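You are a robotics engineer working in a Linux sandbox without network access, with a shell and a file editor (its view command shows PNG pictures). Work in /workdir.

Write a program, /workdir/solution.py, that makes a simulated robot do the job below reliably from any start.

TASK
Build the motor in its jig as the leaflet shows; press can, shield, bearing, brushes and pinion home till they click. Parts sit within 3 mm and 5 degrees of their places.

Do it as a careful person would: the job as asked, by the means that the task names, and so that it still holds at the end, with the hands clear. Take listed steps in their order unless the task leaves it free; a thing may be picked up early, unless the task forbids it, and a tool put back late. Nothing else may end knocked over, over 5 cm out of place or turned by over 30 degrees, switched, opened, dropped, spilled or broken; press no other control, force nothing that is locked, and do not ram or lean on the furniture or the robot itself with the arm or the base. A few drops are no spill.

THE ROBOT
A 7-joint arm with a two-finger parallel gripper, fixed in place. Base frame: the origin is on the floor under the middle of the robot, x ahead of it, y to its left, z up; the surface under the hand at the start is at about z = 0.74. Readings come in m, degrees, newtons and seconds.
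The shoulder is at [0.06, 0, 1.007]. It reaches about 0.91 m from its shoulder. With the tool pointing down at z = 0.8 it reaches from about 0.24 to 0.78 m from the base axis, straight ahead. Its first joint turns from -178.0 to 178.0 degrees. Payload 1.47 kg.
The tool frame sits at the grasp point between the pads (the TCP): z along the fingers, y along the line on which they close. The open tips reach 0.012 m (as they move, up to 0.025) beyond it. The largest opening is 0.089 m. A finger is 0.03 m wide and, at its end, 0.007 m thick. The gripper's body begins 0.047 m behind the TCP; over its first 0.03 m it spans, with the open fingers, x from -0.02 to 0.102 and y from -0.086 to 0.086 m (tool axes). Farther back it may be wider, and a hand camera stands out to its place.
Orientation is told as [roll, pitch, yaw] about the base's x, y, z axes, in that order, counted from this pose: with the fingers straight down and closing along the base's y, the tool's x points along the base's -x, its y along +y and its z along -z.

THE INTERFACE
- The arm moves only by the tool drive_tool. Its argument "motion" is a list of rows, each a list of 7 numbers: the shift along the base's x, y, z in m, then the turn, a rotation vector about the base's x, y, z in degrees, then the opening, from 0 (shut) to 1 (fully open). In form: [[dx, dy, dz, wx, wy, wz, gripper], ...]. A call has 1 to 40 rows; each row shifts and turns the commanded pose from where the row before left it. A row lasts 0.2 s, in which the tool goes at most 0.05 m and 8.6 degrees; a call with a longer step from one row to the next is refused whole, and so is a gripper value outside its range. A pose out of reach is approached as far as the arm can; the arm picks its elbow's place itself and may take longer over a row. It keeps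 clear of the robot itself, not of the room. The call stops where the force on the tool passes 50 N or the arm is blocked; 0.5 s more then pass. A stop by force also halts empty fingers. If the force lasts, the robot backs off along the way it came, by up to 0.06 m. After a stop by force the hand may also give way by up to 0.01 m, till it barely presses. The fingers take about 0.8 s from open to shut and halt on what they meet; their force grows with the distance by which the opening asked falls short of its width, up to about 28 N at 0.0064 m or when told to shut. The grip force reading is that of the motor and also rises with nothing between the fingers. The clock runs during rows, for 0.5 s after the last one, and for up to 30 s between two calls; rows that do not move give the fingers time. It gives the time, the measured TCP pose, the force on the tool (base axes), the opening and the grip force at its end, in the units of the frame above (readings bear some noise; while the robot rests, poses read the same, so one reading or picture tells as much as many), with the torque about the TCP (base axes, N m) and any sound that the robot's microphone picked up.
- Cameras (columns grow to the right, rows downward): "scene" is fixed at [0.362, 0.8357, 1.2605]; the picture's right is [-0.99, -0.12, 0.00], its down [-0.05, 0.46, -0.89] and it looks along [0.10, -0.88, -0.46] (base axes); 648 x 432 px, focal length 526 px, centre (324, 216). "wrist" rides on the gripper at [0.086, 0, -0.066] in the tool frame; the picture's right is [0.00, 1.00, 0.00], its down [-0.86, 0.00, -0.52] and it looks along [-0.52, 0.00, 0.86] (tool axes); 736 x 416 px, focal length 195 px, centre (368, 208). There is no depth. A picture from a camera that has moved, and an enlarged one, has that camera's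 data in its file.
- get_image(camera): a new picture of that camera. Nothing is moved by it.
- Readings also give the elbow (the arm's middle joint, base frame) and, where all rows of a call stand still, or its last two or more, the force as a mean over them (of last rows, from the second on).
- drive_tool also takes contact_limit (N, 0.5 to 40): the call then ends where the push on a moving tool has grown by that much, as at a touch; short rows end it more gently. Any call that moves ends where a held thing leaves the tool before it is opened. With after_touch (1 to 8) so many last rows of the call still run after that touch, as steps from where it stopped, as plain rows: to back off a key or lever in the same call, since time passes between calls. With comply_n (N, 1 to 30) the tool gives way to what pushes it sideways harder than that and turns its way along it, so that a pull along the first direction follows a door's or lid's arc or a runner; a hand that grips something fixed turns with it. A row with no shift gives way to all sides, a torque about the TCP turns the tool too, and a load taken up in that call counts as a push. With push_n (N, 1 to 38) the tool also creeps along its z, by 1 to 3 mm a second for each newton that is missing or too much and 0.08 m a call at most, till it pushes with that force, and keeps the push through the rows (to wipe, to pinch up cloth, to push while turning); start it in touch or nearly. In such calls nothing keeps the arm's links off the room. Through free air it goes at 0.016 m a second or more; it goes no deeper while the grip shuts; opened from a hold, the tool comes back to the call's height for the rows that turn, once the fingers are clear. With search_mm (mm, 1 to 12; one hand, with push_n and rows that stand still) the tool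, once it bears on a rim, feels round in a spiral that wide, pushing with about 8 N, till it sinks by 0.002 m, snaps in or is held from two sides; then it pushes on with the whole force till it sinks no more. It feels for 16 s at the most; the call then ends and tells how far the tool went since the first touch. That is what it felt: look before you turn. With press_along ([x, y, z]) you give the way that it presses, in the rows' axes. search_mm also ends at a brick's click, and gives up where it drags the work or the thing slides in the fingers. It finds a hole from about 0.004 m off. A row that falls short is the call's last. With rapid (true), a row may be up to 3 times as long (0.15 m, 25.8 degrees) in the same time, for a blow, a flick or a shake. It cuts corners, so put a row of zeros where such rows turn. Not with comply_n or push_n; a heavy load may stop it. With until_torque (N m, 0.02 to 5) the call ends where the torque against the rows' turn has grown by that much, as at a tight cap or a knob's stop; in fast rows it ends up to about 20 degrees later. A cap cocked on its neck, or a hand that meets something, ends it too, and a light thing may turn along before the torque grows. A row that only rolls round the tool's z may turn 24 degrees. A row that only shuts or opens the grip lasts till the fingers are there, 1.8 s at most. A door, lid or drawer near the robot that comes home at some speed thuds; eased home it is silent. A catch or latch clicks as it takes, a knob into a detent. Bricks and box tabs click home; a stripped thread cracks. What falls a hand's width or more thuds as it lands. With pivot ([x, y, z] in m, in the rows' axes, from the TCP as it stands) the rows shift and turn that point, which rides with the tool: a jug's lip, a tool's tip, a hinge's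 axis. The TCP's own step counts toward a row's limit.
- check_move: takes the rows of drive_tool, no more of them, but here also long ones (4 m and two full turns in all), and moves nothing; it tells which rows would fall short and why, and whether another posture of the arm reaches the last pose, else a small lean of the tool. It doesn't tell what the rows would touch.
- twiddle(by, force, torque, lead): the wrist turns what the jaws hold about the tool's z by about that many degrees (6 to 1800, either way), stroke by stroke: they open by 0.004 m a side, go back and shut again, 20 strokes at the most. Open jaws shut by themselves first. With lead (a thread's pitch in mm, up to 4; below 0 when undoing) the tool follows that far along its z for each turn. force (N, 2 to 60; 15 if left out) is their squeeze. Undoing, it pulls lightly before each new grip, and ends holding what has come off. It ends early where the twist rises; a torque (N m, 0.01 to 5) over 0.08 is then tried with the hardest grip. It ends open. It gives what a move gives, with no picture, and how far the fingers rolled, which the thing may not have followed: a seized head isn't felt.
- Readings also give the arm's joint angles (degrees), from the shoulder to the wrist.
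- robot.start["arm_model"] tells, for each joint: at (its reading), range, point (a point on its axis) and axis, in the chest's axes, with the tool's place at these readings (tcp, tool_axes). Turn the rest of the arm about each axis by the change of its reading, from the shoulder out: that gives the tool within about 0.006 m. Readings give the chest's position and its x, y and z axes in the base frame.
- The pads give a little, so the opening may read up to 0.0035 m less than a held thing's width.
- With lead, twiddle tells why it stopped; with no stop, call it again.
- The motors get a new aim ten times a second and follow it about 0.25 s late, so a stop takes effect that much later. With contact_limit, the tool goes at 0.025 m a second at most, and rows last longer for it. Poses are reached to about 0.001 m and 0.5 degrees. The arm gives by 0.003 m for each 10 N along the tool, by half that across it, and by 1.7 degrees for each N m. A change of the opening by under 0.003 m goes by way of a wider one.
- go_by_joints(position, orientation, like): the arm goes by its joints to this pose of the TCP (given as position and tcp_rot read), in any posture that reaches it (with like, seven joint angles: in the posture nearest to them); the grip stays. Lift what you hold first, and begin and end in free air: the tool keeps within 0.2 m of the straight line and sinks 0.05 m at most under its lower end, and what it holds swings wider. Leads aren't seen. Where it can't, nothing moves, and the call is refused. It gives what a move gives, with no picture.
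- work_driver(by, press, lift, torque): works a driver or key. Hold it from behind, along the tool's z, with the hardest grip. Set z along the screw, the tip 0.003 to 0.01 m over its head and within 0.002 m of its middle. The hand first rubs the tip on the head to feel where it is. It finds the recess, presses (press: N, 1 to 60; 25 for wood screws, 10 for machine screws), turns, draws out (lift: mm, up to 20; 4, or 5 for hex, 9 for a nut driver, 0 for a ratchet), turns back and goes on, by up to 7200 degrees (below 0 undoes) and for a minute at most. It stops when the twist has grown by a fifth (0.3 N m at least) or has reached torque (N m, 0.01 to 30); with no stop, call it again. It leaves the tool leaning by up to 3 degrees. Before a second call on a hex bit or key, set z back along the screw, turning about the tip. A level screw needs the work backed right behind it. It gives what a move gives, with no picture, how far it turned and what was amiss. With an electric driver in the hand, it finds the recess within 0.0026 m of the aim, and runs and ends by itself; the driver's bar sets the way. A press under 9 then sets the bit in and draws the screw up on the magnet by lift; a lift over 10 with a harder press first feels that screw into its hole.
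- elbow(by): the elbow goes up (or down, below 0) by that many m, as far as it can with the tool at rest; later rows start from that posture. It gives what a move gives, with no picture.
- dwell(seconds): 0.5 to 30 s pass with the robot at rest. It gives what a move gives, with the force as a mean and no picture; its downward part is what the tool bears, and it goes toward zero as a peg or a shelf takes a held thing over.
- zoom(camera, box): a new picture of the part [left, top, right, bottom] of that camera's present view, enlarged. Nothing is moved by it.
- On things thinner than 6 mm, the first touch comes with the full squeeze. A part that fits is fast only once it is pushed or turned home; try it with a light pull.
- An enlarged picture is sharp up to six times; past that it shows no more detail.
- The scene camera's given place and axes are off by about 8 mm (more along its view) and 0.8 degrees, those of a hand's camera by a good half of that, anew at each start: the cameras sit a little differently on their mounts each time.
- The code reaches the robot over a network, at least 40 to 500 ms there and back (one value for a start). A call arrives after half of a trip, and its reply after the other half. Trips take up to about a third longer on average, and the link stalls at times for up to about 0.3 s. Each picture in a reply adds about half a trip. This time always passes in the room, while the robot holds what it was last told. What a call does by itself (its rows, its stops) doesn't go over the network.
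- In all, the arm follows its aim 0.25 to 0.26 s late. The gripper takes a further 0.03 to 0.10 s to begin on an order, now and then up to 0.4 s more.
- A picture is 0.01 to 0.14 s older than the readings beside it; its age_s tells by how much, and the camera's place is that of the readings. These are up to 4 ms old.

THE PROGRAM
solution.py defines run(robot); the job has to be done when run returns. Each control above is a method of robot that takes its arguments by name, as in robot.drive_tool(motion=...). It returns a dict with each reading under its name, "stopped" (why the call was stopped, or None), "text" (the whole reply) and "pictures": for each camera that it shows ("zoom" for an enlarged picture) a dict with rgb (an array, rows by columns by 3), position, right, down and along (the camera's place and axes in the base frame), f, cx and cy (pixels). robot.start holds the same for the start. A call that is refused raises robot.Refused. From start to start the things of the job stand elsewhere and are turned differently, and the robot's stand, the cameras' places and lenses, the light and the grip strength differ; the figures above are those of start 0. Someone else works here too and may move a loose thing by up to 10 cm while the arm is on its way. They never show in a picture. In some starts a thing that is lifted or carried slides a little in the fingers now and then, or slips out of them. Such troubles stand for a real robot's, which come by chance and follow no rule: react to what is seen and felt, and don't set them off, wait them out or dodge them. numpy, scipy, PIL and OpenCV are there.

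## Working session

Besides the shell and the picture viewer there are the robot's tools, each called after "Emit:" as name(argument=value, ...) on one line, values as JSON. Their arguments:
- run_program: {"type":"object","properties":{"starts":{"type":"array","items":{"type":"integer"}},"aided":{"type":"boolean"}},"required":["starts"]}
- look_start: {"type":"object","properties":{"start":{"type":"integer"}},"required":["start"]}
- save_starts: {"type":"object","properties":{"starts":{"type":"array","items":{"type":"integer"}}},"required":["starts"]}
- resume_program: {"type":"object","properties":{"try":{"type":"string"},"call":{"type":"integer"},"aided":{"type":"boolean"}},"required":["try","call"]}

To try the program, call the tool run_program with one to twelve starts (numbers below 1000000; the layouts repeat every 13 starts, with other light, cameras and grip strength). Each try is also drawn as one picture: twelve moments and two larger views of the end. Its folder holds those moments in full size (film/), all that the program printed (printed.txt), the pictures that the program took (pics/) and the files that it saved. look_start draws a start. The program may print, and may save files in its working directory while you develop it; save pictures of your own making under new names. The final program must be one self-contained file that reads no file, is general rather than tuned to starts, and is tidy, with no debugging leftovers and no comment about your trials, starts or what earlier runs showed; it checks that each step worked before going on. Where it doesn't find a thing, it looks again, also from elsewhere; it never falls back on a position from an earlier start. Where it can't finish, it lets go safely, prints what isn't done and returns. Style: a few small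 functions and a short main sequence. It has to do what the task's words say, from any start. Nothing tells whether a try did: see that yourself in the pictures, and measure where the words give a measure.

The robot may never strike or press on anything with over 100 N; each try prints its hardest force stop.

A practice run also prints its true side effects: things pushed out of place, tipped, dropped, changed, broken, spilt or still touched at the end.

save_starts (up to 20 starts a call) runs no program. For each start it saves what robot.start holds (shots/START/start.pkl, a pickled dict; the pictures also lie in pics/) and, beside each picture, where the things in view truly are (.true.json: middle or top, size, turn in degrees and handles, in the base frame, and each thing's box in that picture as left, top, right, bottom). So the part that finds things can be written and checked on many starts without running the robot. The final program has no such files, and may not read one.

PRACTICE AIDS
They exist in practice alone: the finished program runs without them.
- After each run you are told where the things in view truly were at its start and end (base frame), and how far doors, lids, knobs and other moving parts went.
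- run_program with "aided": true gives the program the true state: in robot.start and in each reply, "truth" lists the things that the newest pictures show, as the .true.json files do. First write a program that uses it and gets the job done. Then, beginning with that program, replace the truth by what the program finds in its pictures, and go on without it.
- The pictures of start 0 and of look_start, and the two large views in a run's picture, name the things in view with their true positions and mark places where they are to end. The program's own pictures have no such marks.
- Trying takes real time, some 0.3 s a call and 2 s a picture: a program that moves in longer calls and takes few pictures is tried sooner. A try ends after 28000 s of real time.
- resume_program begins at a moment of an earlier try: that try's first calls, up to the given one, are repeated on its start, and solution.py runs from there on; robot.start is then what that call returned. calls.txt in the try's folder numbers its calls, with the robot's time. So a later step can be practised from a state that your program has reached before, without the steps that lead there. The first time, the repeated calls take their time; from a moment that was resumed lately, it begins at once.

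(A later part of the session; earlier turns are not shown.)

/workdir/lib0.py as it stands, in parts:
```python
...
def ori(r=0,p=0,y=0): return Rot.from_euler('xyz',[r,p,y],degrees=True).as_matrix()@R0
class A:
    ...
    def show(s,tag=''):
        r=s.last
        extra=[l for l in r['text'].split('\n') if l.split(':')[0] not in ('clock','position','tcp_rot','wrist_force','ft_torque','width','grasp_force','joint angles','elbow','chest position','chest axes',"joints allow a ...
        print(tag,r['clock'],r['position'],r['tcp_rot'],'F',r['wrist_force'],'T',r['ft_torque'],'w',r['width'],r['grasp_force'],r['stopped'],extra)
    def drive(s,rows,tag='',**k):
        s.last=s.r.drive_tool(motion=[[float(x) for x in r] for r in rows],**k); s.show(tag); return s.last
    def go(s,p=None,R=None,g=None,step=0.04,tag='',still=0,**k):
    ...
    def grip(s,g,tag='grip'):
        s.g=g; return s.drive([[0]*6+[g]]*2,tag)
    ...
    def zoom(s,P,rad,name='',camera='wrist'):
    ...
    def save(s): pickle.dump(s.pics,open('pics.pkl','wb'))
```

```bash
cd /workdir; cat > dev/eng.py <<'E'
"""dev engine for measuring geometry (mm)"""
import numpy as np, cv2, pickle
from scipy.spatial.transform import Rotation as Rot
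from PIL import Image
def rv(w): return Rot.from_rotvec(w).as_matrix()
class View:
    def __init__(s,q):
        s.rgb=q['rgb']; s.f,s.cx,s.cy=q['f'],q['cx']-.5,q['cy']-.5
        s.c0=np.array(q['position'])*1e3; M=np.array([q['right'],q['down'],q['along']]); u,_,v=np.linalg.svd(M); s.M0=u@v
        s.im=cv2.GaussianBlur(np.sqrt(q['rgb'].astype(np.float32)+4)*16,(0,0),0.8)
    def cam(s,m): return s.c0+s.M0.T@m[:3], rv(np.radians(m[3:6]))@s.M0
    def proj(s,P,m):
        c,M=s.cam(m); v=(P-c)@M.T
        return np.c_[s.f*v[:,0]/v[:,2]+s.cx,s.f*v[:,1]/v[:,2]+s.cy]
    def rect(s,m,o,ex,ey,w,h,k):
        """picture of the plane through o, k px per mm, centred"""
        u,v=np.meshgrid((np.arange(int(w*k))-w*k/2+.5)/k,(np.arange(int(h*k))-h*k/2+.5)/k)
        uv=s.proj(np.array(o)+u.reshape(-1,1)*np.array(ex)+v.reshape(-1,1)*np.array(ey),m).astype(np.float32)
        return cv2.remap(s.rgb,uv[:,0].reshape(u.shape),uv[:,1].reshape(u.shape),cv2.INTER_CUBIC)
def circle(r,z,n=48,x=0,y=0):
    a=np.arange(n)*2*np.pi/n
    return np.c_[x+r*np.cos(a),y+r*np.sin(a),np.full(n,float(z))],np.c_[-np.sin(a),np.cos(a),np.zeros(n)]
def seg(a,b,n=8):
    a,b=np.array(a,float),np.array(b,float);t=np.linspace(.1,.9,n)[:,None]
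    return a+t*(b-a),np.tile((b-a)/np.linalg.norm(b-a),(n,1))
def loop(pts,n=8): return [seg(pts[i],pts[(i+1)%len(pts)],n) for i in range(len(pts))]
def rectl(a,b,z,n=12,r=0):
    return [seg((s*a,-b+r,z),(s*a,b-r,z),n) for s in (1,-1)]+[seg((-a+r,s*b,z),(a-r,s*b,z),n) for s in (1,-1)]
def sil(r,z0,z1,eye,n=8,x=0,y=0):
    d=eye[:2]-[x,y];a=np.arctan2(d[1],d[0]);h=np.arccos(min(1,r/np.linalg.norm(d)))
    return [seg((x+r*np.cos(a+s*h),y+r*np.sin(a+s*h),z0),(x+r*np.cos(a+s*h),y+r*np.sin(a+s*h),z1),n) for s in (1,-1)]
def inlathe(P,prof):
    r=np.hypot(P[...,0],P[...,1]);z=P[...,2];c=np.zeros(r.shape,bool)
    for (r0,z0),(r1,z1) in zip(prof,prof[1:]+prof[:1]):
        if abs(z0-z1)>1e-9: c^=((z0>z)!=(z1>z))&(r<r0+(z-z0)*(r1-r0)/(z1-z0))
    return c
def inbox(P,c,h): return (np.abs(P-c)<h).all(-1)
ST=np.cumsum(np.linspace(.5,2.2,70))+.3
def visible(P,eye,inside):
    d=eye-P;d/=np.linalg.norm(d,axis=1)[:,None]
    return ~inside(P[:,None]+ST[None,:,None]*d[:,None]).any(1)
def search(v,uv,n,rng):
    t=np.arange(-rng-1.5,rng+1.51,.5);tt=np.c_[-n[:,1],n[:,0]]
    pr=0
    for o in (-1.5,0,1.5):
        xy=(uv[:,None]+t[None,:,None]*n[:,None]+o*tt[:,None]).astype(np.float32)
        pr=pr+cv2.remap(v.im,xy[...,0],xy[...,1],cv2.INTER_CUBIC,borderMode=cv2.BORDER_REPLICATE)/3
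    g=np.linalg.norm(pr[:,2:]-pr[:,:-2],axis=2);t=t[1:-1]
    pk=(g[:,1:-1]>=g[:,:-2])&(g[:,1:-1]>g[:,2:])
    sc=pk*(g[:,1:-1]/(g[:,1:-1]+10))*np.exp(-.5*(t[1:-1]/(.7*rng))**2)
    k=sc.argmax(1)+1;i=np.arange(len(k));a,b,c=g[i,k-1],g[i,k],g[i,k+1]
    d=t[k]+.25*(a-c)/np.minimum(a-2*b+c,-1e-6)
    w=(sc.max(1)>0)*(b>3)*b/(b+10)
    return np.where(w>0,d,0),w
def fit(model,par,free,views,ranges,prior={}):
    """model(par,eye_obj)->(list of (P,T), inside); par has x,y,z,yaw,(pitch) and m0..m5"""
    par=dict(par);p0=dict(par)
    def geo(par,v):
        m=np.array([par[f'm{i}'] for i in range(6)]);R=Rot.from_euler('zyz',[par.get('spin',0),par.get('pitch',0),par['yaw']],degrees=True).as_matrix();t=np.array([par['x'],par['y'],par['z']])
        eye=R.T@(v.cam(m)[0]-t);E,ins=model(par,eye);P=np.vstack([e[0] for e in E]);T=np.vstack([e[1] for e in E])
        return P,T,eye,ins,lambda X:v.proj(X@R.T+t,m)
    for rng in ranges:
        J=[];r=[];W=[];out=[]
        for v in views:
            P,T,eye,ins,pr=geo(par,v);uv=pr(P);tn=pr(P+.1*T)-uv;tn/=np.linalg.norm(tn,axis=1)[:,None];n=np.c_[-tn[:,1],tn[:,0]]
            ok=visible(P,eye,ins)&(uv>4).all(1)&(uv<np.array(v.rgb.shape[1::-1])-5).all(1)
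            d,w=search(v,uv[ok],n[ok],rng);Jv=[]
            for k in free:
                q=dict(par);q[k]+=.01;g=geo(q,v);Jv.append(((g[4](g[0])-uv)*n).sum(1)[ok]/.01)
            J.append(np.array(Jv).T.reshape(len(d),-1));r.append(d);W.append(w);out.append((uv[ok],n[ok],d,w))
        J=np.vstack(J);r=np.concatenate(r);W=np.concatenate(W);dx=np.zeros(len(free))
        L=np.array([prior.get(k,.02) for k in free])
        for _ in range(6):
            e=r-J@dx;w=W/(1+(e/max(.5,rng/4))**2)
            dx=np.linalg.solve(J.T@(J*w[:,None])+np.diag(L),J.T@(w*r)-L*np.array([par[k]-p0[k] for k in free]))
        for k,d in zip(free,dx): par[k]+=d
    e=r-J@dx
    print('inl',np.mean((np.abs(e)<.7)&(W>0)).round(2),'med',np.median(np.abs(e[W>0])).round(2),{k:round(float(par[k]),2) for k in free})
    return par,out
def draw(views,out,name,k=2,size=330,cols=3,gamma=.7):
    ims=[]
    for v,(uv,n,d,w) in zip(views,out):
        c=(uv.min(0)+uv.max(0))/2;h=max((uv.max(0)-uv.min(0)).max()/2+8,20);s=size*k/(2*h)
        A=np.array([[s,0,size*k/2-s*c[0]],[0,s,size*k/2-s*c[1]]])
        im=cv2.warpAffine((255*(v.rgb/255.)**gamma).astype(np.uint8),A,(int(size*k),int(size*k)),flags=cv2.INTER_CUBIC)
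        for p,dd,ww in zip(uv,d,w):
            q=A@[*p,1];cv2.circle(im,(int(q[0]*16),int(q[1]*16)),16,(0,255,0) if ww>0 and abs(dd)<.7 else (255,0,255),-1,cv2.LINE_AA,4)
        ims.append(im)
    while len(ims)%cols: ims.append(ims[0]*0)
    Image.fromarray(np.vstack([np.hstack(ims[i:i+cols]) for i in range(0,len(ims),cols)])).save(name)
E
cat > dev/m_jig.py <<'E'
from eng import *
V=[View(q) for q in pickle.load(open('/workdir/runs/004_start1/pics.pkl','rb'))]
def jig(p,eye):
    E=rectl(p['a'],p['b'],p['h1'])+rectl(p['c'],p['c'],p['h2'])
    for sx in (1,-1):
        for sy in (1,-1): E.append(circle(p['sr'],p['sh'],16,sx*p['sx'],sy*p['sy']))
    prof=[(p['g0'],p['h2']),(p['g0'],p['gz']),(p['g1'],p['gh']),(p['g2'],p['gh']),(p['g2'],p['h2'])]
    for k in range(4):
        R=rv([0,0,k*np.pi/2]);L=p['gl']
        F=[seg((r,-L,z),(r,L,z),8) for r,z in prof]+[seg((prof[2][0],s*L,prof[2][1]),(prof[3][0],s*L,prof[3][1]),3) for s in (1,-1)]
        E+=[(P@R.T,T@R.T) for P,T in F]
    def ins(P):
        A=np.abs(P);r=np.maximum(A[...,0],A[...,1]);s=np.minimum(A[...,0],A[...,1])
        return inbox(P,0,[p['a'],p['b'],p['h1']])|inbox(P,0,[p['c'],p['c'],p['h2']])|((s<p['gl'])&inlathe(np.stack([r,0*r,P[...,2]],-1),prof))
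    return E,ins
par=dict(x=539.1,y=150,z=740,yaw=0,m0=1.2,m1=1.4,m2=7.8,m3=.06,m4=-.22,m5=-.53,a=46.8,b=61,h1=7.4,c=35.3,h2=19.5,sr=4,sh=9.7,sx=39,sy=53,g0=28.5,g1=31,g2=34.5,gz=23,gh=26.5,gl=15)
fr=[k for k in par if k!='z']
par,out=fit(jig,par,fr,V[:6],[4,3,3,2,2,1.5,1.5])
draw(V[:6],out,'/workdir/pics/o.png',size=300)
E
cd dev; python3 m_jig.py
```

```text
inl 0.85 med 0.27 {'x': 539.11, 'y': 149.91, 'yaw': 0.63, 'm0': 0.43, 'm1': 0.92, 'm2': 7.73, 'm3': 0.19, 'm4': -0.58, 'm5': -0.1, 'a': 46.85, 'b': 61.04, 'h1': 7.3, 'c': 35.14, 'h2': 20.03, 'sr': 4.34, 'sh': 10.51, 'sx': 38.89, 'sy': 52.9, 'g0': 28.45, 'g1': 30.09, 'g2': 34.86, 'gz': 25.03, 'gh': 27.59, 'gl': 15.91}
```

View /workdir/pics/o.png

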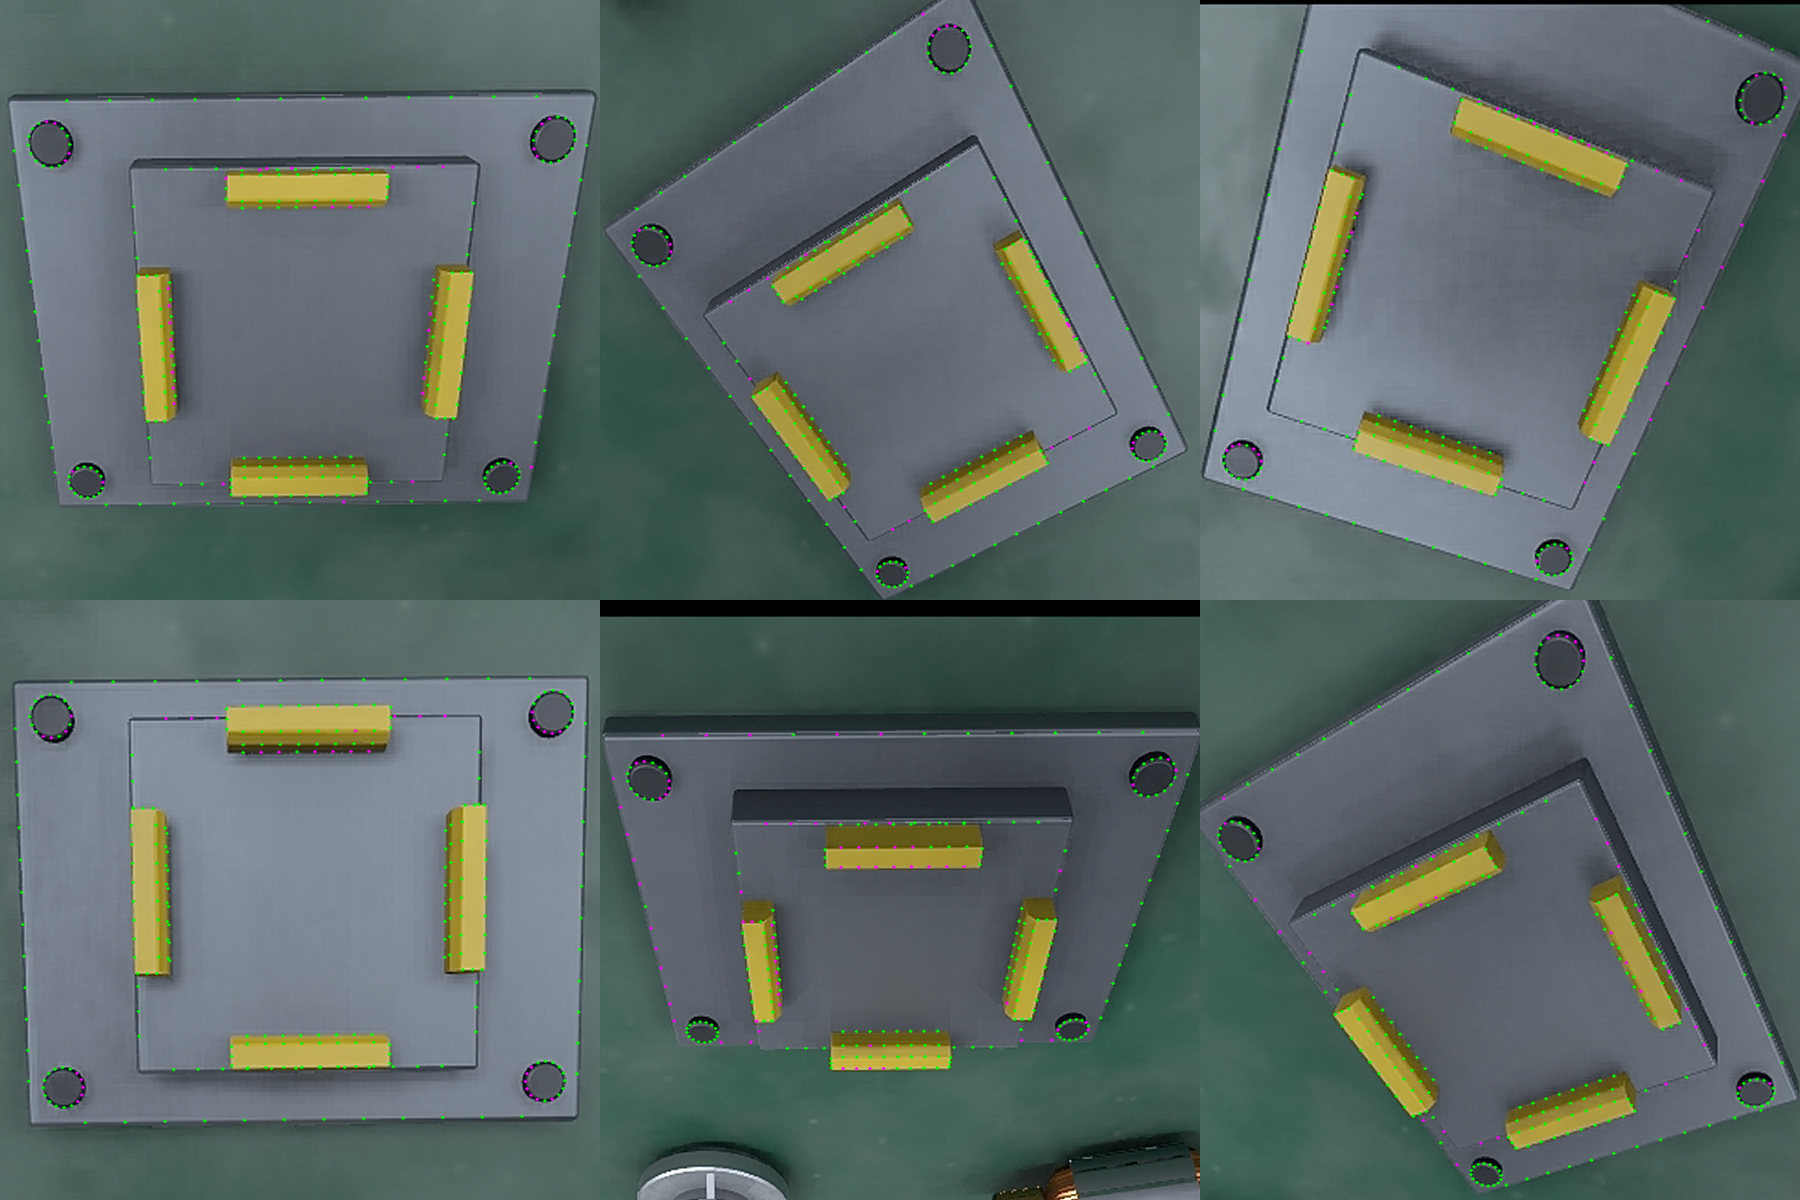

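```bash
cd /workdir; cat > dev/kin.py <<'E'
import numpy as np,pickle
from scipy.spatial.transform import Rotation as Rot
R0=np.diag([-1.,1,-1])
def rv(w): return Rot.from_rotvec(w).as_matrix()
class Kin:
    def __init__(s,st):
        m=st['arm_model'];s.q0=np.radians(m['at']);s.lim=np.radians(m['range']);c=np.array(st['chest position'])
        s.pt=np.array(m['point'])+c;s.ax=np.array(m['axis']);s.ax/=np.linalg.norm(s.ax,axis=1)[:,None];s.tcp=np.array(m['tcp'])+c;s.R=np.array(m['tool_axes']).T
    def fk(s,q):
        R=np.eye(3);t=np.zeros(3);P=[];A=[]
        for i in range(7):
            P.append(R@s.pt[i]+t);A.append(R@s.ax[i]);Q=rv(s.ax[i]*(q[i]-s.q0[i]));t=t+R@(s.pt[i]-Q@s.pt[i]);R=R@Q
        return R@s.tcp+t,R@s.R,np.array(P),np.array(A)
    def ik(s,p,R):
        az=np.arctan2(p[1],p[0]-.06);q=np.array([az,.3,0,1.5,0,1.2,0.])
        d=s.fk(q)[1].T@R;q[6]=np.arctan2(d[1,0]-d[0,1],d[0,0]+d[1,1])
        for _ in range(40):
            t,Q,P,A=s.fk(q);e=np.r_[p-t,.3*Rot.from_matrix(R@Q.T).as_rotvec()]
            if np.linalg.norm(e)<1e-4: q[6]=(q[6]+np.pi)%(2*np.pi)-np.pi;return np.degrees(q)
            J=np.r_[np.cross(A,t-P).T,.3*A.T];J[:,2]=0
            dq=J.T@np.linalg.solve(J@J.T+1e-4*np.eye(6),e);q+=dq*min(1,.4/np.abs(dq).max())
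if __name__=='__main__':
    k=Kin(pickle.load(open('/workdir/shots/3/start.pkl','rb')))
    np.set_printoptions(precision=4,suppress=True)
    print(*k.fk(np.zeros(7)),sep='\n')
    for r in (.25,.3,.7,.75,.78,.8,.85,.9,.93):
        for tilt in (0,15,30,45,60):
            R=Rot.from_euler('y',-tilt,degrees=True).as_matrix()@Rot.from_euler('z',180,degrees=True).as_matrix()@R0
            q=k.ik(np.array([r,0,.77]),R)
            if q is not None: print(r,tilt,q.round(0))
E
python3 dev/kin.py
```

```text
[-0.041   0.      1.8894]
[[-1.      0.0001  0.0001]
 [-0.0001 -1.     -0.    ]
 [ 0.0001 -0.      1.    ]]
[[ 0.0599  0.      1.0071]
 [ 0.0599  0.      1.0071]
 [ 0.0599  0.      1.3001]
 [ 0.1125 -0.      1.3001]
 [ 0.035   0.      1.6426]
 [ 0.035   0.      1.6426]
 [-0.041   0.      1.7396]]
[[ 0.      0.      1.    ]
 [-0.0001  1.      0.    ]
 [ 0.0001  0.      1.    ]
 [-0.      1.     -0.    ]
 [ 0.0001  0.0001  1.    ]
 [-0.0001  1.     -0.0001]
 [ 0.0001 -0.      1.    ]]
0.25 0 [  0. -33.   0. 185.   0.  29.  -0.]
0.25 15 [  0. -62.   0. 200.  -0.  27.   0.]
0.25 30 [  0. -43.   0. 208.   0. -15.   0.]
0.25 45 [  0. -66.   0. 223.  -0. -21.   0.]
0.25 60 [   0.   99.    0.  170.    0. -150.    0.]
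0.3 0 [  0. -18.   0. 175.   0.  23.  -0.]
0.3 15 [  0. -23.   0. 187.   0.   1.  -0.]
0.3 30 [ -0.   4.   0. 192.  -0. -46.   0.]
0.3 45 [   0.   56.    0.  184.   -0. -106.    0.]
0.3 60 [   0.   82.    0.  172.   -0. -134.    0.]
0.7 0 [-0. 46.  0. 82.  0. 51. -0.]
0.7 15 [ -0.  39.   0. 102.   0.  25.  -0.]
0.7 30 [  0.  37.   0. 114.   0.  -1.  -0.]
0.7 45 [ -0.  41.   0. 121.  -0. -27.   0.]
0.7 60 [ -0.  50.   0. 121.  -0. -51.   0.]
0.75 0 [-0. 58.  0. 61.  0. 61. -0.]
0.75 15 [-0. 47.  0. 86.  0. 32. -0.]
0.75 30 [  0.  44.   0. 101.   0.   5.  -0.]
0.75 45 [ -0.  47.   0. 109.  -0. -20.   0.]
0.75 60 [ -0.  54.   0. 109.  -0. -44.   0.]
0.78 0 [-0. 71.  0. 37.  0. 72.  0.]
0.78 15 [-0. 53.  0. 75.  0. 37. -0.]
0.78 30 [-0. 48.  0. 92.  0.  9. -0.]
0.78 45 [ -0.  50.   0. 101.  -0. -16.   0.]
0.78 60 [ -0.  57.   0. 102.  -0. -39.   0.]
0.8 15 [-0. 58.  0. 66.  0. 41. -0.]
0.8 30 [-0. 52.  0. 86.  0. 12. -0.]
0.8 45 [ -0.  53.   0.  95.  -0. -13.   0.]
0.8 60 [ -0.  60.   0.  97.  -0. -36.   0.]
0.85 30 [-0. 62.  0. 66.  0. 22. -0.]
0.85 45 [ 0. 61.  0. 79.  0. -5. -0.]
0.85 60 [ -0.  67.   0.  81.  -0. -28.   0.]
0.9 45 [-0. 73.  0. 56.  0.  7. -0.]
0.9 60 [ -0.  77.   0.  60.  -0. -17.   0.]
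0.93 60 [-0. 88.  0. 37. -0. -5.  0.]
```

```bash
cd /workdir; sed -n '1,/^if __name__/p' dev/kin.py | sed '$d' > lib1.py; cat > exp.py <<'E'
def run(robot):
    a=A(robot); k=Kin(robot.start)
    def jump(p,R):
        q=k.ik(np.array(p),R)
        a.last=robot.go_by_joints(position=[float(x) for x in p],orientation=[float(x) for x in Rot.from_matrix(R@R0).as_euler('xyz',degrees=True)],like=[float(x) for x in q]); a.show('jump'); print(q.round(1),a.last['joint angles'])
    jig=np.array([0.54,0.30,0.755])
    jump([0.5,0.3,0.95],ori(0,0,180))
    for y,r,pt,off in ((180,0,0,(0,0)),(180,0,0,(0,.12)),(180,0,0,(0,-.12)),(180,0,0,(-.08,0)),(100,0,0,(0,0)),(100,0,20,(0,0)),(180,0,25,(0,0)),(180,0,-25,(0,0)),(180,20,0,(0,0)),(270,0,0,(0,0)),(330,0,0,(0,0)),(270,0,-25,(0,0.0))):
        R=ori(r,pt,y); d=R@[-0.4,0,0.92]
        a.go(jig-0.2*d-R@[0.086,0,-0.066]+[*off,0],R,still=3); print(a.last['joint angles'])
        a.zoom(jig,0.085,f'jig')
    P=np.array([0.36,0.52,0.9])
    sc=robot.start['pictures']['scene']['position']; az=np.degrees(np.arctan2(sc[1]-P[1],sc[0]-P[0]))
    print('az',az)
    jump(P,ori(0,0,az+90)); a.zoom(P+[0,0,.1],.2,'side','scene'); a.grip(0); a.zoom(P+[0,0,.03],.09,'side','scene')
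    a.go(P,ori(0,0,az),g=1,still=3); a.zoom(P+[0,0,.1],.2,'front','scene')
    for g in (.5,.2,0):
        a.grip(g); a.zoom(P+[0,0,.03],.09,'front','scene'); a.zoom(a.p+[0,0,-.01],.045,'fingers')
    a.go(P,ori(0,0,180))
    for g in (0,.15,.25,.4,.63,.8,1):
        a.go([.36,.52,.772],ori(0,0,180),g=g,still=4)
        a.drive([[0,0,-.001,0,0,0,g]]*30,'touch',contact_limit=3); a.drive([[0,0,0,0,0,0,g]]*3,'rest')
    a.go([.36,.52,.80],ori(0,0,180),still=2)
    for d in (0,0,.0002,.0002,.0005,.0005,.001,-.0002,-.0005,-.001,0):
        a.drive([[d,d,d,0,0,0,1]]+[[0]*6+[1]]*2,f'small {d}')
    a.save()
E
cat lib0.py lib1.py exp.py > solution.py
```

```text
(no output)
```

Emit:
run_program(starts=[10])

```text
start 10: the program ran to its end; ended at 108 s after 74 calls; force stops 0; side effects: none; picture: runs/005_start10/film.png
truly, at the start (base frame, m): brush end cap middle [0.423, 0.375, 0.76], turned -73.0 degrees; wound armature middle [0.66, 0.425, 0.759], turned 153.0 degrees; brass spacer middle [0.621, 0.14, 0.745], turned -177.0 degrees; motor can middle [0.675, 0.287, 0.77], turned -24.0 degrees; front shield middle [0.416, 0.217, 0.749], turned 10.0 degrees; front bearing middle [0.492, -0.003, 0.745], turned -7.0 degrees; brush cartridge middle [0.54, 0.16, 0.747], turned 3.0 degrees; brush cartridge middle [0.518, 0.088, 0.747], turned -8.0 degrees; motor pinion middle [0.678, 0.133, 0.748], turned -140.0 degrees; armature stand middle [0.54, 0.535, 0.756], turned -90.0 degrees
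truly, at the end (base frame, m): brush end cap middle [0.423, 0.375, 0.76], turned -73.0 degrees; wound armature middle [0.66, 0.425, 0.759], turned 153.0 degrees; motor can middle [0.675, 0.287, 0.77], turned -24.0 degrees; front shield middle [0.416, 0.217, 0.749], turned 10.0 degrees; front bearing middle [0.492, -0.003, 0.745], turned -7.0 degrees; brush cartridge middle [0.54, 0.16, 0.747], turned 3.0 degrees; brush cartridge middle [0.518, 0.088, 0.747], turned -8.0 degrees; armature stand middle [0.54, 0.535, 0.756], turned -90.0 degrees
 [-0.04, 0.03, 0.02] w 0.0885 0.0 None ['mean force: [-0.01, -0.3, 0.02]']
touch 92.4 [0.3609, 0.5204, 0.7524] [-0.1, 0.0, -179.8] F [-0.2, -1.1, 0.2] T [-0.03, -0.01, -0.03] w 0.0885 0.0 stopped in row 22: the force on the tool changed by as much as was asked; the commanded pose now lies on the row's line, as far along as the tool got ["stopped in row 22: the force on the tool changed by as much as was asked; the commanded pose now lies on the row's line, as far along as the tool got"]
rest 93.7 [0.3609, 0.5204, 0.7525] [-0.2, 0.1, -179.8] F [0.5, 1.1, 0.5] T [-0.01, 0.04, 0.01] w 0.0885 0.1 None ['mean force: [-0.31, -0.09, 0.34]']
 95.1 [0.3595, 0.5198, 0.7998] [0.1, -0.3, 179.8] F [-0.1, 0.8, 0.6] T [0.01, -0.01, -0.02] w 0.0885 0.1 None ['mean force: [-0.06, -0.36, 0.5]']
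small 0 96.3 [0.3597, 0.5196, 0.8] [0.1, -0.3, 179.7] F [-0.6, -0.3, 0.5] T [-0.03, -0.03, -0.04] w 0.0885 0.1 None ['mean force: [-0.06, 0.09, -0.09]']
small 0 97.5 [0.3597, 0.5196, 0.7999] [0.1, -0.3, 179.7] F [-0.2, 0.0, 1.2] T [-0.03, 0.02, 0.01] w 0.0885 0.0 None ['mean force: [0.08, -0.12, -0.15]']
small 0.0002 98.7 [0.36, 0.5202, 0.8] [0.1, -0.3, 179.7] F [-0.2, 1.1, 0.5] T [-0.01, 0.01, 0.0] w 0.0885 0.1 None ['mean force: [0.0, -0.17, 0.21]']
small 0.0002 99.9 [0.3599, 0.5203, 0.8001] [0.1, -0.3, 179.7] F [-0.2, -0.3, -0.4] T [0.01, 0.01, -0.02] w 0.0885 0.0 None ['mean force: [-0.01, -0.3, 0.26]']
small 0.0005 101.1 [0.3595, 0.5211, 0.8011] [0.1, -0.3, 179.7] F [-0.3, 1.1, 0.4] T [-0.01, 0.01, -0.02] w 0.0885 0.1 None ['mean force: [-0.28, -0.08, -0.05]']
small 0.0005 102.3 [0.3609, 0.521, 0.8011] [0.1, -0.3, 179.7] F [0.0, 0.3, -0.3] T [0.01, 0.03, -0.03] w 0.0885 0.0 None ['mean force: [0.18, -0.04, -0.23]']
small 0.001 103.5 [0.3619, 0.522, 0.8023] [0.1, -0.3, 179.7] F [-0.9, -0.1, -0.4] T [-0.01, 0.0, 0.0] w 0.0885 0.1 None ['mean force: [0.45, 0.21, 0.26]']
small -0.0002 104.7 [0.3618, 0.5219, 0.8023] [0.1, -0.3, 179.7] F [0.0, 0.6, -0.2] T [0.01, -0.03, 0.02] w 0.0885 0.1 None ['mean force: [-0.06, 0.24, 0.07]']
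small -0.0005 105.9 [0.3611, 0.521, 0.8021] [0.1, -0.3, 179.7] F [-0.1, -0.3, 0.4] T [-0.03, 0.0, -0.01] w 0.0885 0.1 None ['mean force: [-0.24, 0.06, -0.24]']
small -0.001 107.2 [0.36, 0.5203, 0.8006] [0.1, -0.3, 179.7] F [0.2, 0.3, -0.7] T [0.01, 0.0, -0.01] w 0.0885 0.1 None ['mean force: [0.18, 0.03, 0.38]']
small 0 108.3 [0.36, 0.5204, 0.8007] [0.1, -0.3, 179.7] F [0.1, -0.2, -0.2] T [0.03, 0.0, -0.03] w 0.0885 0.1 None ['mean force: [-0.2, 0.03, 0.03]']
```

```bash
cd /workdir; grep -v '^small' runs/005_start10/printed.txt | sed 's/ T \[[^]]*\]//; s/: the force on the tool changed.*//; s/ F \[[^]]*\]//' | cut -c1-170; python3 - <<'E'
from PIL import Image
import pickle,numpy as np
P=pickle.load(open('runs/005_start10/pics.pkl','rb'))
print([(i,q['name']) for i,q in enumerate(P)])
W=Image.new('RGB',(1296+432,864))
for k,i in enumerate([12,14,13,15,17,19,16,20]):
    im=Image.fromarray((255*(P[i]['rgb']/255)**.6).astype(np.uint8));w,h=im.size
    W.paste(im.crop((w//2-216,0,w//2+216,432)),((k%4)*432,(k//4)*432)); print(P[i]['f'],P[i]['tcp'])
W.save('pics/o.png')
E
```

```text
jump 4.0 [0.5, 0.3003, 0.95] [0.0, 0.2, 179.9] w 0.0889 0.0 None []
[ 34.3  12.7   0.  104.   -0.   63.3  34.3] [34.7, 12.6, -0.4, 104.2, 0.0, 63.1, 34.4]
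 5.8 [0.534, 0.3007, 0.8726] [0.1, -0.1, -179.9] w 0.0889 0.0 None ['mean force: [0.47, 0.17, -0.1]']
[33.1, 22.9, -0.7, 102.7, 0.3, 54.4, 32.2]
 7.8 [0.5344, 0.4198, 0.8736] [-0.1, -0.1, -179.9] w 0.0889 0.1 None ['mean force: [0.06, 0.76, 0.13]']
[40.3, 36.9, 1.6, 80.5, -1.0, 62.6, 42.0]
 10.4 [0.5344, 0.1788, 0.871] [-0.1, -0.1, -179.9] w 0.0889 0.0 None ['mean force: [-0.33, -0.62, 0.08]']
[23.8, 13.5, -3.3, 116.6, 1.1, 49.9, 19.8]
 12.5 [0.4541, 0.3022, 0.8747] [0.0, 0.0, 179.7] w 0.0889 0.1 None ['mean force: [-0.01, 0.31, -0.08]']
[34.2, 11.4, 3.4, 118.9, -0.9, 49.7, 38.4]
 15.9 [0.5387, 0.3038, 0.8718] [0.0, 0.1, 100.3] w 0.0889 0.1 None ['mean force: [0.17, 0.35, 0.16]']
[39.1, 24.1, -7.7, 101.3, 3.7, 54.8, 109.7]
 17.8 [0.5315, 0.3452, 0.8627] [-0.2, 20.0, 99.9] w 0.0889 0.1 None ['mean force: [0.2, 0.19, 0.21]']
[50.9, 36.6, -11.3, 83.6, -11.0, 71.1, 125.8]
 21.4 [0.4831, 0.3007, 0.8614] [-0.1, 25.1, 179.8] w 0.0889 0.0 None ['mean force: [-0.02, -0.04, 0.08]']
[44.8, 8.7, -7.2, 131.8, -37.2, 23.7, 70.4]
 24.1 [0.5852, 0.2998, 0.8651] [0.4, -25.0, -179.8] w 0.0889 0.1 None ['mean force: [0.04, -0.42, 0.58]']
[23.8, 58.4, 3.9, 44.2, 7.3, 100.2, 26.1]
 26.3 [0.5354, 0.3398, 0.8648] [19.5, 0.0, 179.8] w 0.0889 0.1 None ['mean force: [0.04, 0.1, 0.15]']
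[44.0, 38.3, -4.0, 79.2, -12.6, 75.8, 45.3]
 30.2 [0.5395, 0.2947, 0.8741] [0.6, 0.1, -89.9] w 0.0889 0.2 None ['mean force: [0.16, -0.17, 0.14]']
[20.8, 23.1, 12.3, 103.1, -6.3, 53.9, -54.3]
 33.1 [0.5444, 0.2969, 0.8725] [-0.5, 0.1, -29.9] w 0.0889 0.0 None ['mean force: [-0.07, 0.04, 0.03]']
[12.5, 26.0, 22.2, 100.3, -11.6, 56.4, -110.9]
 36.3 [0.5402, 0.3457, 0.8637] [0.2, -25.2, -90.0] w 0.0889 0.1 None ['mean force: [0.07, 0.07, 0.13]']
[38.9, 44.4, 6.5, 69.7, -22.6, 84.9, -39.9]
az 131.4657297636935
jump 38.4 [0.3598, 0.5194, 0.9005] [0.0, 0.0, -138.8] w 0.0889 0.0 None []
[60.  28.4  0.  89.7 -0.  61.9 18.6] [60.7, 28.3, -0.8, 89.8, 0.4, 61.9, 18.5]
grip 40.4 [0.36, 0.5194, 0.9004] [-0.1, 0.0, -138.7] w 0.0 23.1 None ['mean force: [-0.3, -0.11, 0.02]']
 44.1 [0.3596, 0.5212, 0.8995] [0.0, -0.1, 131.5] w 0.0885 0.1 None ['mean force: [-0.12, 0.12, 0.22]']
grip 45.7 [0.3596, 0.5212, 0.8996] [0.0, -0.1, 131.5] w 0.0442 0.1 None ['mean force: [-0.02, -0.06, 0.16]']
grip 47.2 [0.3596, 0.5212, 0.8996] [0.0, -0.1, 131.5] w 0.0181 0.1 None ['mean force: [-0.12, 0.13, -0.16]']
grip 48.9 [0.3596, 0.5212, 0.8996] [0.0, -0.1, 131.5] w 0.0 21.9 None ['mean force: [0.13, -0.05, 0.07]']
 51.2 [0.3601, 0.5201, 0.9006] [0.0, 0.0, -179.7] w 0.0 22.3 None []
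 53.5 [0.3604, 0.521, 0.7725] [0.1, 0.2, 179.7] w 0.0 21.6 None ['mean force: [0.15, 0.34, -0.21]']
touch 56.1 [0.3599, 0.5196, 0.7644] [0.1, 0.2, 179.7] w 0.0 21.5 stopped in row 10
rest 57.3 [0.3599, 0.5196, 0.7644] [0.1, 0.2, 179.7] w 0.0 22.2 None ['mean force: [-0.03, 0.19, 0.19]']
 58.9 [0.3611, 0.52, 0.7716] [0.1, 0.2, -179.8] w 0.0138 0.1 None ['mean force: [-0.24, -0.13, 0.1]']
touch 61.3 [0.3601, 0.5205, 0.7654] [0.1, 0.1, -179.8] w 0.0138 0.1 stopped in row 9
rest 62.5 [0.3601, 0.5207, 0.7654] [0.1, 0.2, -179.8] w 0.0138 0.0 None ['mean force: [-0.38, -0.28, 0.16]']
 64.1 [0.3602, 0.5199, 0.7715] [-0.2, -0.3, 179.9] w 0.022 0.1 None ['mean force: [-0.06, 0.06, -0.08]']
touch 66.4 [0.3608, 0.5188, 0.7653] [-0.1, -0.3, 179.9] w 0.022 0.1 stopped in row 8
rest 67.6 [0.3609, 0.5188, 0.7654] [-0.2, -0.3, 179.9] w 0.022 0.1 None ['mean force: [-0.17, -0.01, 0.44]']
 69.2 [0.3593, 0.5202, 0.7715] [0.2, 0.0, 179.9] w 0.0359 0.2 None ['mean force: [-0.18, 0.05, 0.15]']
touch 72.0 [0.3595, 0.5207, 0.7647] [0.2, 0.0, 179.9] w 0.0359 0.1 stopped in row 11
rest 73.2 [0.3595, 0.5209, 0.7647] [0.2, 0.0, 179.9] w 0.0359 0.1 None ['mean force: [0.04, -0.19, 0.42]']
 74.8 [0.3599, 0.5202, 0.7712] [0.2, 0.0, 179.9] w 0.0561 0.1 None ['mean force: [0.06, 0.24, -0.07]']
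touch 77.8 [0.3606, 0.5205, 0.762] [0.2, 0.0, 179.9] w 0.0561 0.0 stopped in row 12
rest 79.1 [0.3606, 0.5207, 0.762] [0.2, 0.0, 179.9] w 0.0561 0.1 None ['mean force: [-0.15, -0.15, 0.4]']
 80.7 [0.3601, 0.5195, 0.7722] [-0.3, 0.1, -179.8] w 0.0707 0.1 None ['mean force: [0.09, -0.3, 0.29]']
touch 84.6 [0.3598, 0.5188, 0.7586] [-0.2, 0.1, -179.8] w 0.0707 0.2 stopped in row 17
rest 85.8 [0.3598, 0.5188, 0.7586] [-0.2, 0.1, -179.8] w 0.0707 0.3 None ['mean force: [0.29, -0.15, 0.35]']
 87.4 [0.3596, 0.5193, 0.7723] [-0.2, 0.1, -179.8] w 0.0885 0.0 None ['mean force: [-0.01, -0.3, 0.02]']
touch 92.4 [0.3609, 0.5204, 0.7524] [-0.1, 0.0, -179.8] w 0.0885 0.0 stopped in row 22
rest 93.7 [0.3609, 0.5204, 0.7525] [-0.2, 0.1, -179.8] w 0.0885 0.1 None ['mean force: [-0.31, -0.09, 0.34]']
 95.1 [0.3595, 0.5198, 0.7998] [0.1, -0.3, 179.8] w 0.0885 0.1 None ['mean force: [-0.06, -0.36, 0.5]']
[(0, 'jig'), (1, 'jig'), (2, 'jig'), (3, 'jig'), (4, 'jig'), (5, 'jig'), (6, 'jig'), (7, 'jig'), (8, 'jig'), (9, 'jig'), (10, 'jig'), (11, 'jig'), (12, 'side'), (13, 'side'), (14, 'front'), (15, 'front'), (16, 'fingers'), (17, 'front'), (18, 'fingers'), (19, 'front'), (20, 'fingers')]
949.5 [0.3598 0.5194 0.9005]
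949.5 [0.3596 0.5212 0.8995]
2154.4 [0.36   0.5194 0.9004]
2154.4 [0.3596 0.5212 0.8996]
2154.4 [0.3596 0.5212 0.8996]
2154.4 [0.3596 0.5212 0.8996]
504.9 [0.3596 0.5212 0.8996]
504.9 [0.3596 0.5212 0.8996]
```

View /workdir/pics/o.png

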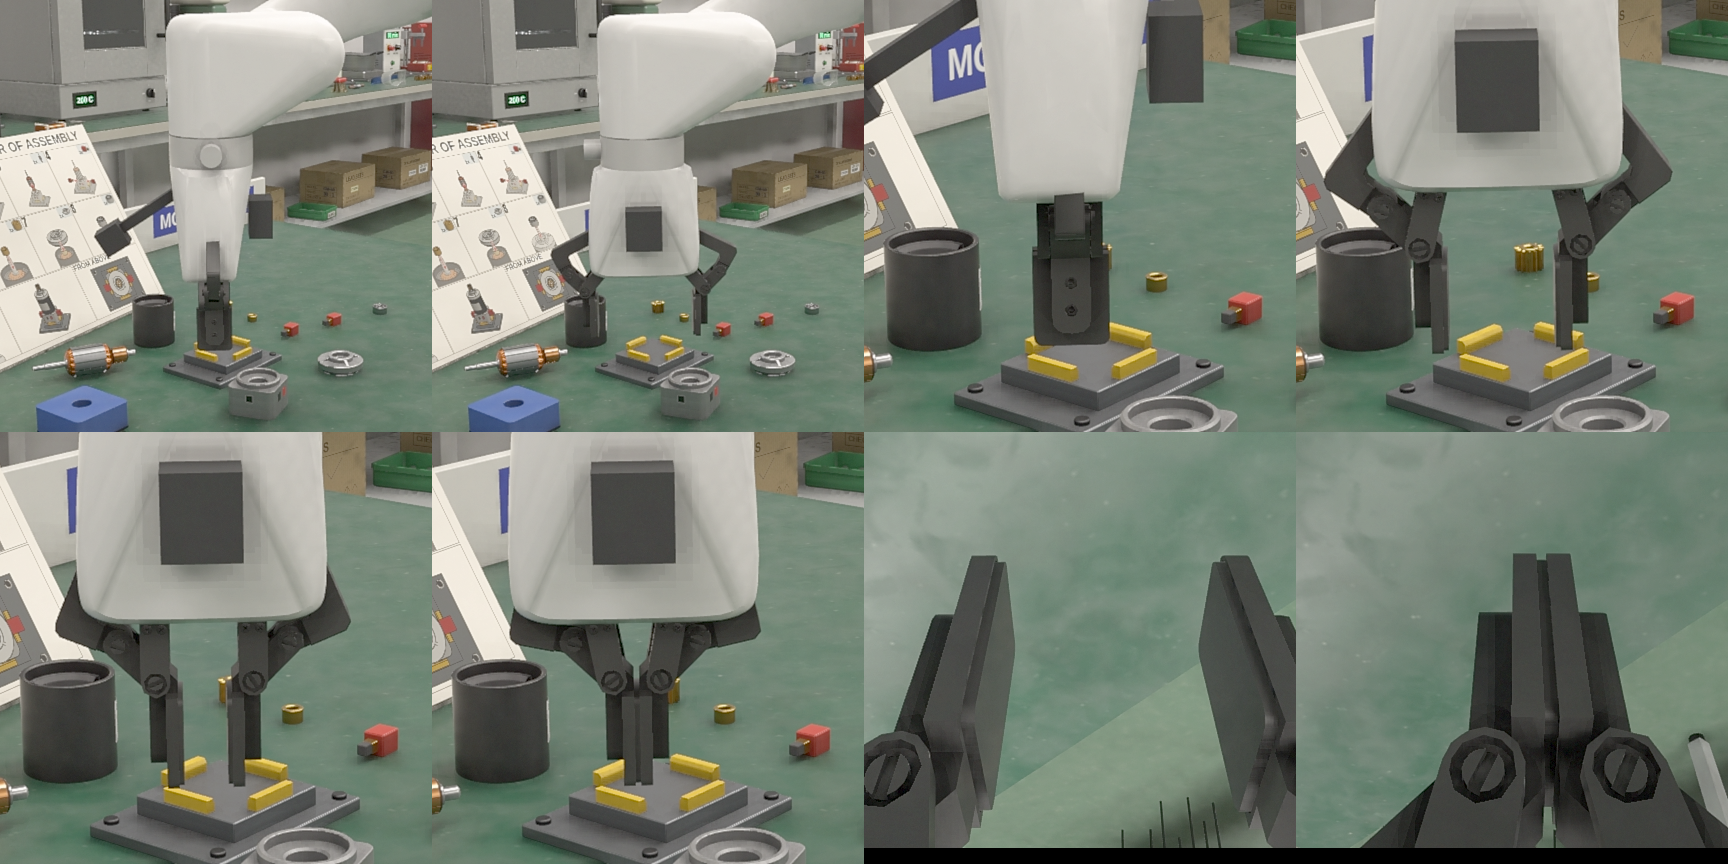

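```bash
cd /workdir/dev
cat > m_jig2.py <<'E'
import re
src=open('m_jig.py').read().split('par=dict')[0].replace('004_start1','005_start10');exec(src)
import eng
V=V[:12]
par=dict(x=540,y=300,z=740,yaw=0,m0=0,m1=0,m2=0,m3=0,m4=0,m5=0,a=46.85,b=61,h1=7.4,c=35.14,h2=20,sr=4.3,sh=10.5,sx=38.9,sy=52.9,g0=28.45,g1=30.1,g2=34.9,gz=25,gh=27.6,gl=15.9)
# coarse: yellow centroid
def yc(v):
    h=cv2.cvtColor(v.rgb,cv2.COLOR_RGB2HSV);m=(h[...,0]>18)&(h[...,0]<35)&(h[...,1]>150)&(h[...,2]>80)
    n,l,st,c=cv2.connectedComponentsWithStats(m.astype(np.uint8));i=np.argsort(-st[1:,4])[:4]+1
    return c[i]
from scipy.optimize import least_squares
C=[yc(v) for v in V]
G=np.array([[32,0,26],[0,32,26],[-32,0,26],[0,-32,26.]])
def res(x):
    r=[]
    for v,c in zip(V,C):
        uv=v.proj(G@rv([0,0,x[2]]).T+[x[0],x[1],740],x[3:]);r+=list(uv.mean(0)-c.mean(0))
    return r+list(x[3:]*[.2,.2,.2,3,3,3])+[x[2]*100]
s=least_squares(res,[540,300,0,0,0,0,0,0,0],loss='soft_l1');print(s.x.round(2),np.abs(s.fun).round(1))
par.update(x=s.x[0],y=s.x[1],**{f'm{i}':s.x[3+i] for i in range(6)})
base=['x','y','yaw']+[f'm{i}' for i in range(6)]
par,out=fit(jig,par,base,V,[10,8,6,4,3,2])
par,out=fit(jig,par,[k for k in par if k!='z'],V,[3,2,2,1.5,1.5])
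for v in V:
    p,o=fit(jig,par,['x','y','z','yaw'],[v],[2,1.5])
pickle.dump(par,open('par10.pkl','wb'))
E
python3 m_jig2.py
```

```text
[ 5.3993e+02  3.0023e+02 -0.0000e+00 -5.6500e+00  7.4000e-01  4.9300e+00
  5.0000e-02  4.3000e-01 -5.0000e-02] [0.5 0.4 0.1 0.5 0.7 0.8 0.1 2.7 0.9 2.6 0.7 0.6 0.3 0.3 0.3 1.4 1.4 1.3
 0.3 1.  1.  0.3 2.3 5.1 1.1 0.1 1.  0.2 1.3 0.1 0. ]
inl 0.8 med 0.33 {'x': 540.13, 'y': 299.93, 'yaw': 0.05, 'm0': -5.01, 'm1': -1.34, 'm2': 6.01, 'm3': 0.43, 'm4': 0.58, 'm5': -0.08}
inl 0.83 med 0.28 {'x': 540.13, 'y': 299.96, 'yaw': 0.05, 'm0': -5.01, 'm1': -1.01, 'm2': 5.67, 'm3': 0.39, 'm4': 0.59, 'm5': -0.08, 'a': 46.87, 'b': 61.0, 'h1': 7.69, 'c': 35.08, 'h2': 20.31, 'sr': 4.4, 'sh': 10.53, 'sx': 38.97, 'sy': 53.0, 'g0': 28.49, 'g1': 30.17, 'g2': 34.92, 'gz': 25.49, 'gh': 27.97, 'gl': 15.94}
inl 0.89 med 0.15 {'x': 540.24, 'y': 299.89, 'z': 739.96, 'yaw': 0.07}
inl 0.82 med 0.19 {'x': 539.95, 'y': 299.62, 'z': 739.74, 'yaw': 0.03}
inl 0.85 med 0.19 {'x': 540.16, 'y': 299.76, 'z': 740.23, 'yaw': 0.05}
inl 0.9 med 0.14 {'x': 540.08, 'y': 299.99, 'z': 740.06, 'yaw': 0.02}
inl 0.9 med 0.15 {'x': 540.28, 'y': 299.98, 'z': 739.84, 'yaw': 0.02}
inl 0.89 med 0.12 {'x': 540.14, 'y': 300.07, 'z': 740.1, 'yaw': 0.06}
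inl 0.91 med 0.13 {'x': 540.17, 'y': 300.0, 'z': 739.77, 'yaw': 0.07}
inl 0.9 med 0.17 {'x': 540.13, 'y': 299.98, 'z': 740.04, 'yaw': 0.06}
inl 0.83 med 0.18 {'x': 540.1, 'y': 299.88, 'z': 740.12, 'yaw': 0.08}
inl 0.87 med 0.17 {'x': 540.05, 'y': 300.05, 'z': 739.92, 'yaw': 0.03}
inl 0.87 med 0.29 {'x': 539.99, 'y': 299.94, 'z': 740.14, 'yaw': 0.08}
inl 0.89 med 0.15 {'x': 540.47, 'y': 299.96, 'z': 739.89, 'yaw': 0.03}
```

```bash
cd /workdir/dev; cat > m_parts.py <<'E'
src=open('m_jig.py').read().split('par=dict')[0];exec(src)
par=dict(x=540,y=150,z=740,yaw=0,m0=0.4,m1=0,m2=7.7,m3=0.1,m4=-.3,m5=-.5,a=46.9,b=61,h1=7.7,c=35.1,h2=20.3,sr=4.4,sh=10.5,sx=39,sy=53,g0=28.5,g1=30.17,g2=34.92,gz=25.5,gh=28,gl=15.94)
par,out=fit(jig,par,[f'm{i}' for i in range(6)],V[:6],[6,4,3,2,2,1.5])
m=np.array([par[f'm{i}'] for i in range(6)]);pickle.dump(m,open('m1.pkl','wb'))
def grid(im,w,h,k,st=5):
    im=(255*(im/255.)**.6).astype(np.uint8)
    for t in range(-100,101,st):
        x=int((t+w/2)*k);y=int((t+h/2)*k);L=14 if t%10==0 else 7
        cv2.line(im,(x,0),(x,L),(255,255,0));cv2.line(im,(0,y),(L,y),(255,255,0))
    return im
a=np.radians(-165+90);ex=np.array([-np.cos(a),-np.sin(a),0]);ex=ex*np.sign(ex[1]);ey=np.array([ex[1],-ex[0],0])
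Image.fromarray(grid(V[9].rect(m,(662,245,758.5),ex,ey,140,46,12),140,46,12)).save('../pics/o.png')
E
python3 m_parts.py
```

```text
inl 0.66 med 0.47 {'m0': 1.01, 'm1': 2.24, 'm2': 7.38, 'm3': 0.02, 'm4': -0.23, 'm5': -0.73}
```

View /workdir/pics/o.png

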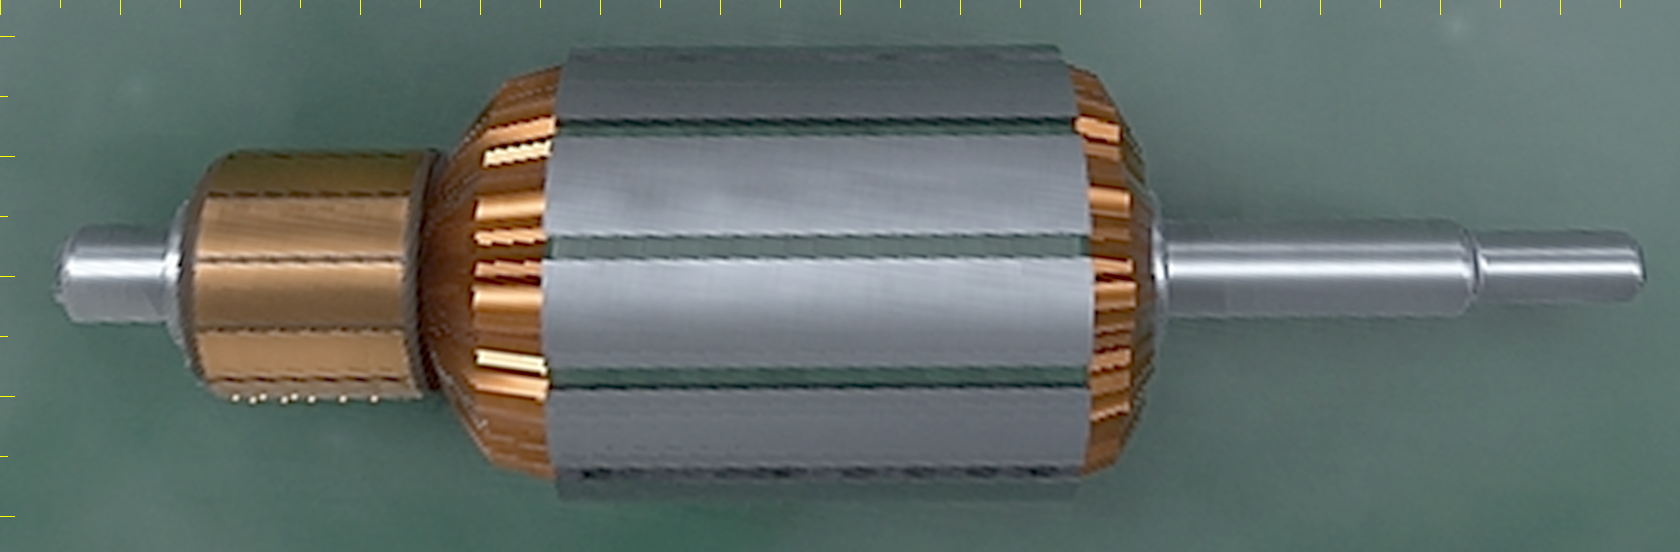

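```bash
cd /workdir; cat > exp.py <<'E'
def run(robot):
    a=A(robot); k=Kin(robot.start); a.show=lambda t='':None
    def jump(p,R):
        q=k.ik(np.array(p),R)
        if q is None or abs(q[6])>170 or q[3]>175: print('skip');return False
        try: a.last=robot.go_by_joints(position=[float(x) for x in p],orientation=[float(x) for x in Rot.from_matrix(R@R0).as_euler('xyz',degrees=True)],like=[float(x) for x in q])
        except robot.Refused as e: print(e);return False
        return True
    T={t['name']:np.array(t['centre']) for t in robot.start['truth']}
    T['stand']=np.array([.54,.535,.756])
    for n,rad in (('brush end cap',0.045),('wound armature',0.075),('motor can',0.05),('front shield',0.04),('brass spacer',0.02),('front bearing',0.02),('brush cartridge',0.025),('motor pinion',0.02),('stand',0.06)):
        c=T[n]
        for y,off,pt in ((180,0.02,0),(100,0.12,0),(-40,0.19,-15),(-110,0.16,0)):
            R=ori(0,pt,y); cam=c+ori(0,0,y)@[off,0,0]; cam[2]=0.915 if not pt else .895
            p=cam-R@[0.086,0,-0.066]
            if jump(p+[0,0,.04],R):
                a.go(p,R,still=3); a.zoom(c,rad,n)
    a.save()
E
cat lib0.py lib1.py exp.py > solution.py
```

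```text
(no output)
```

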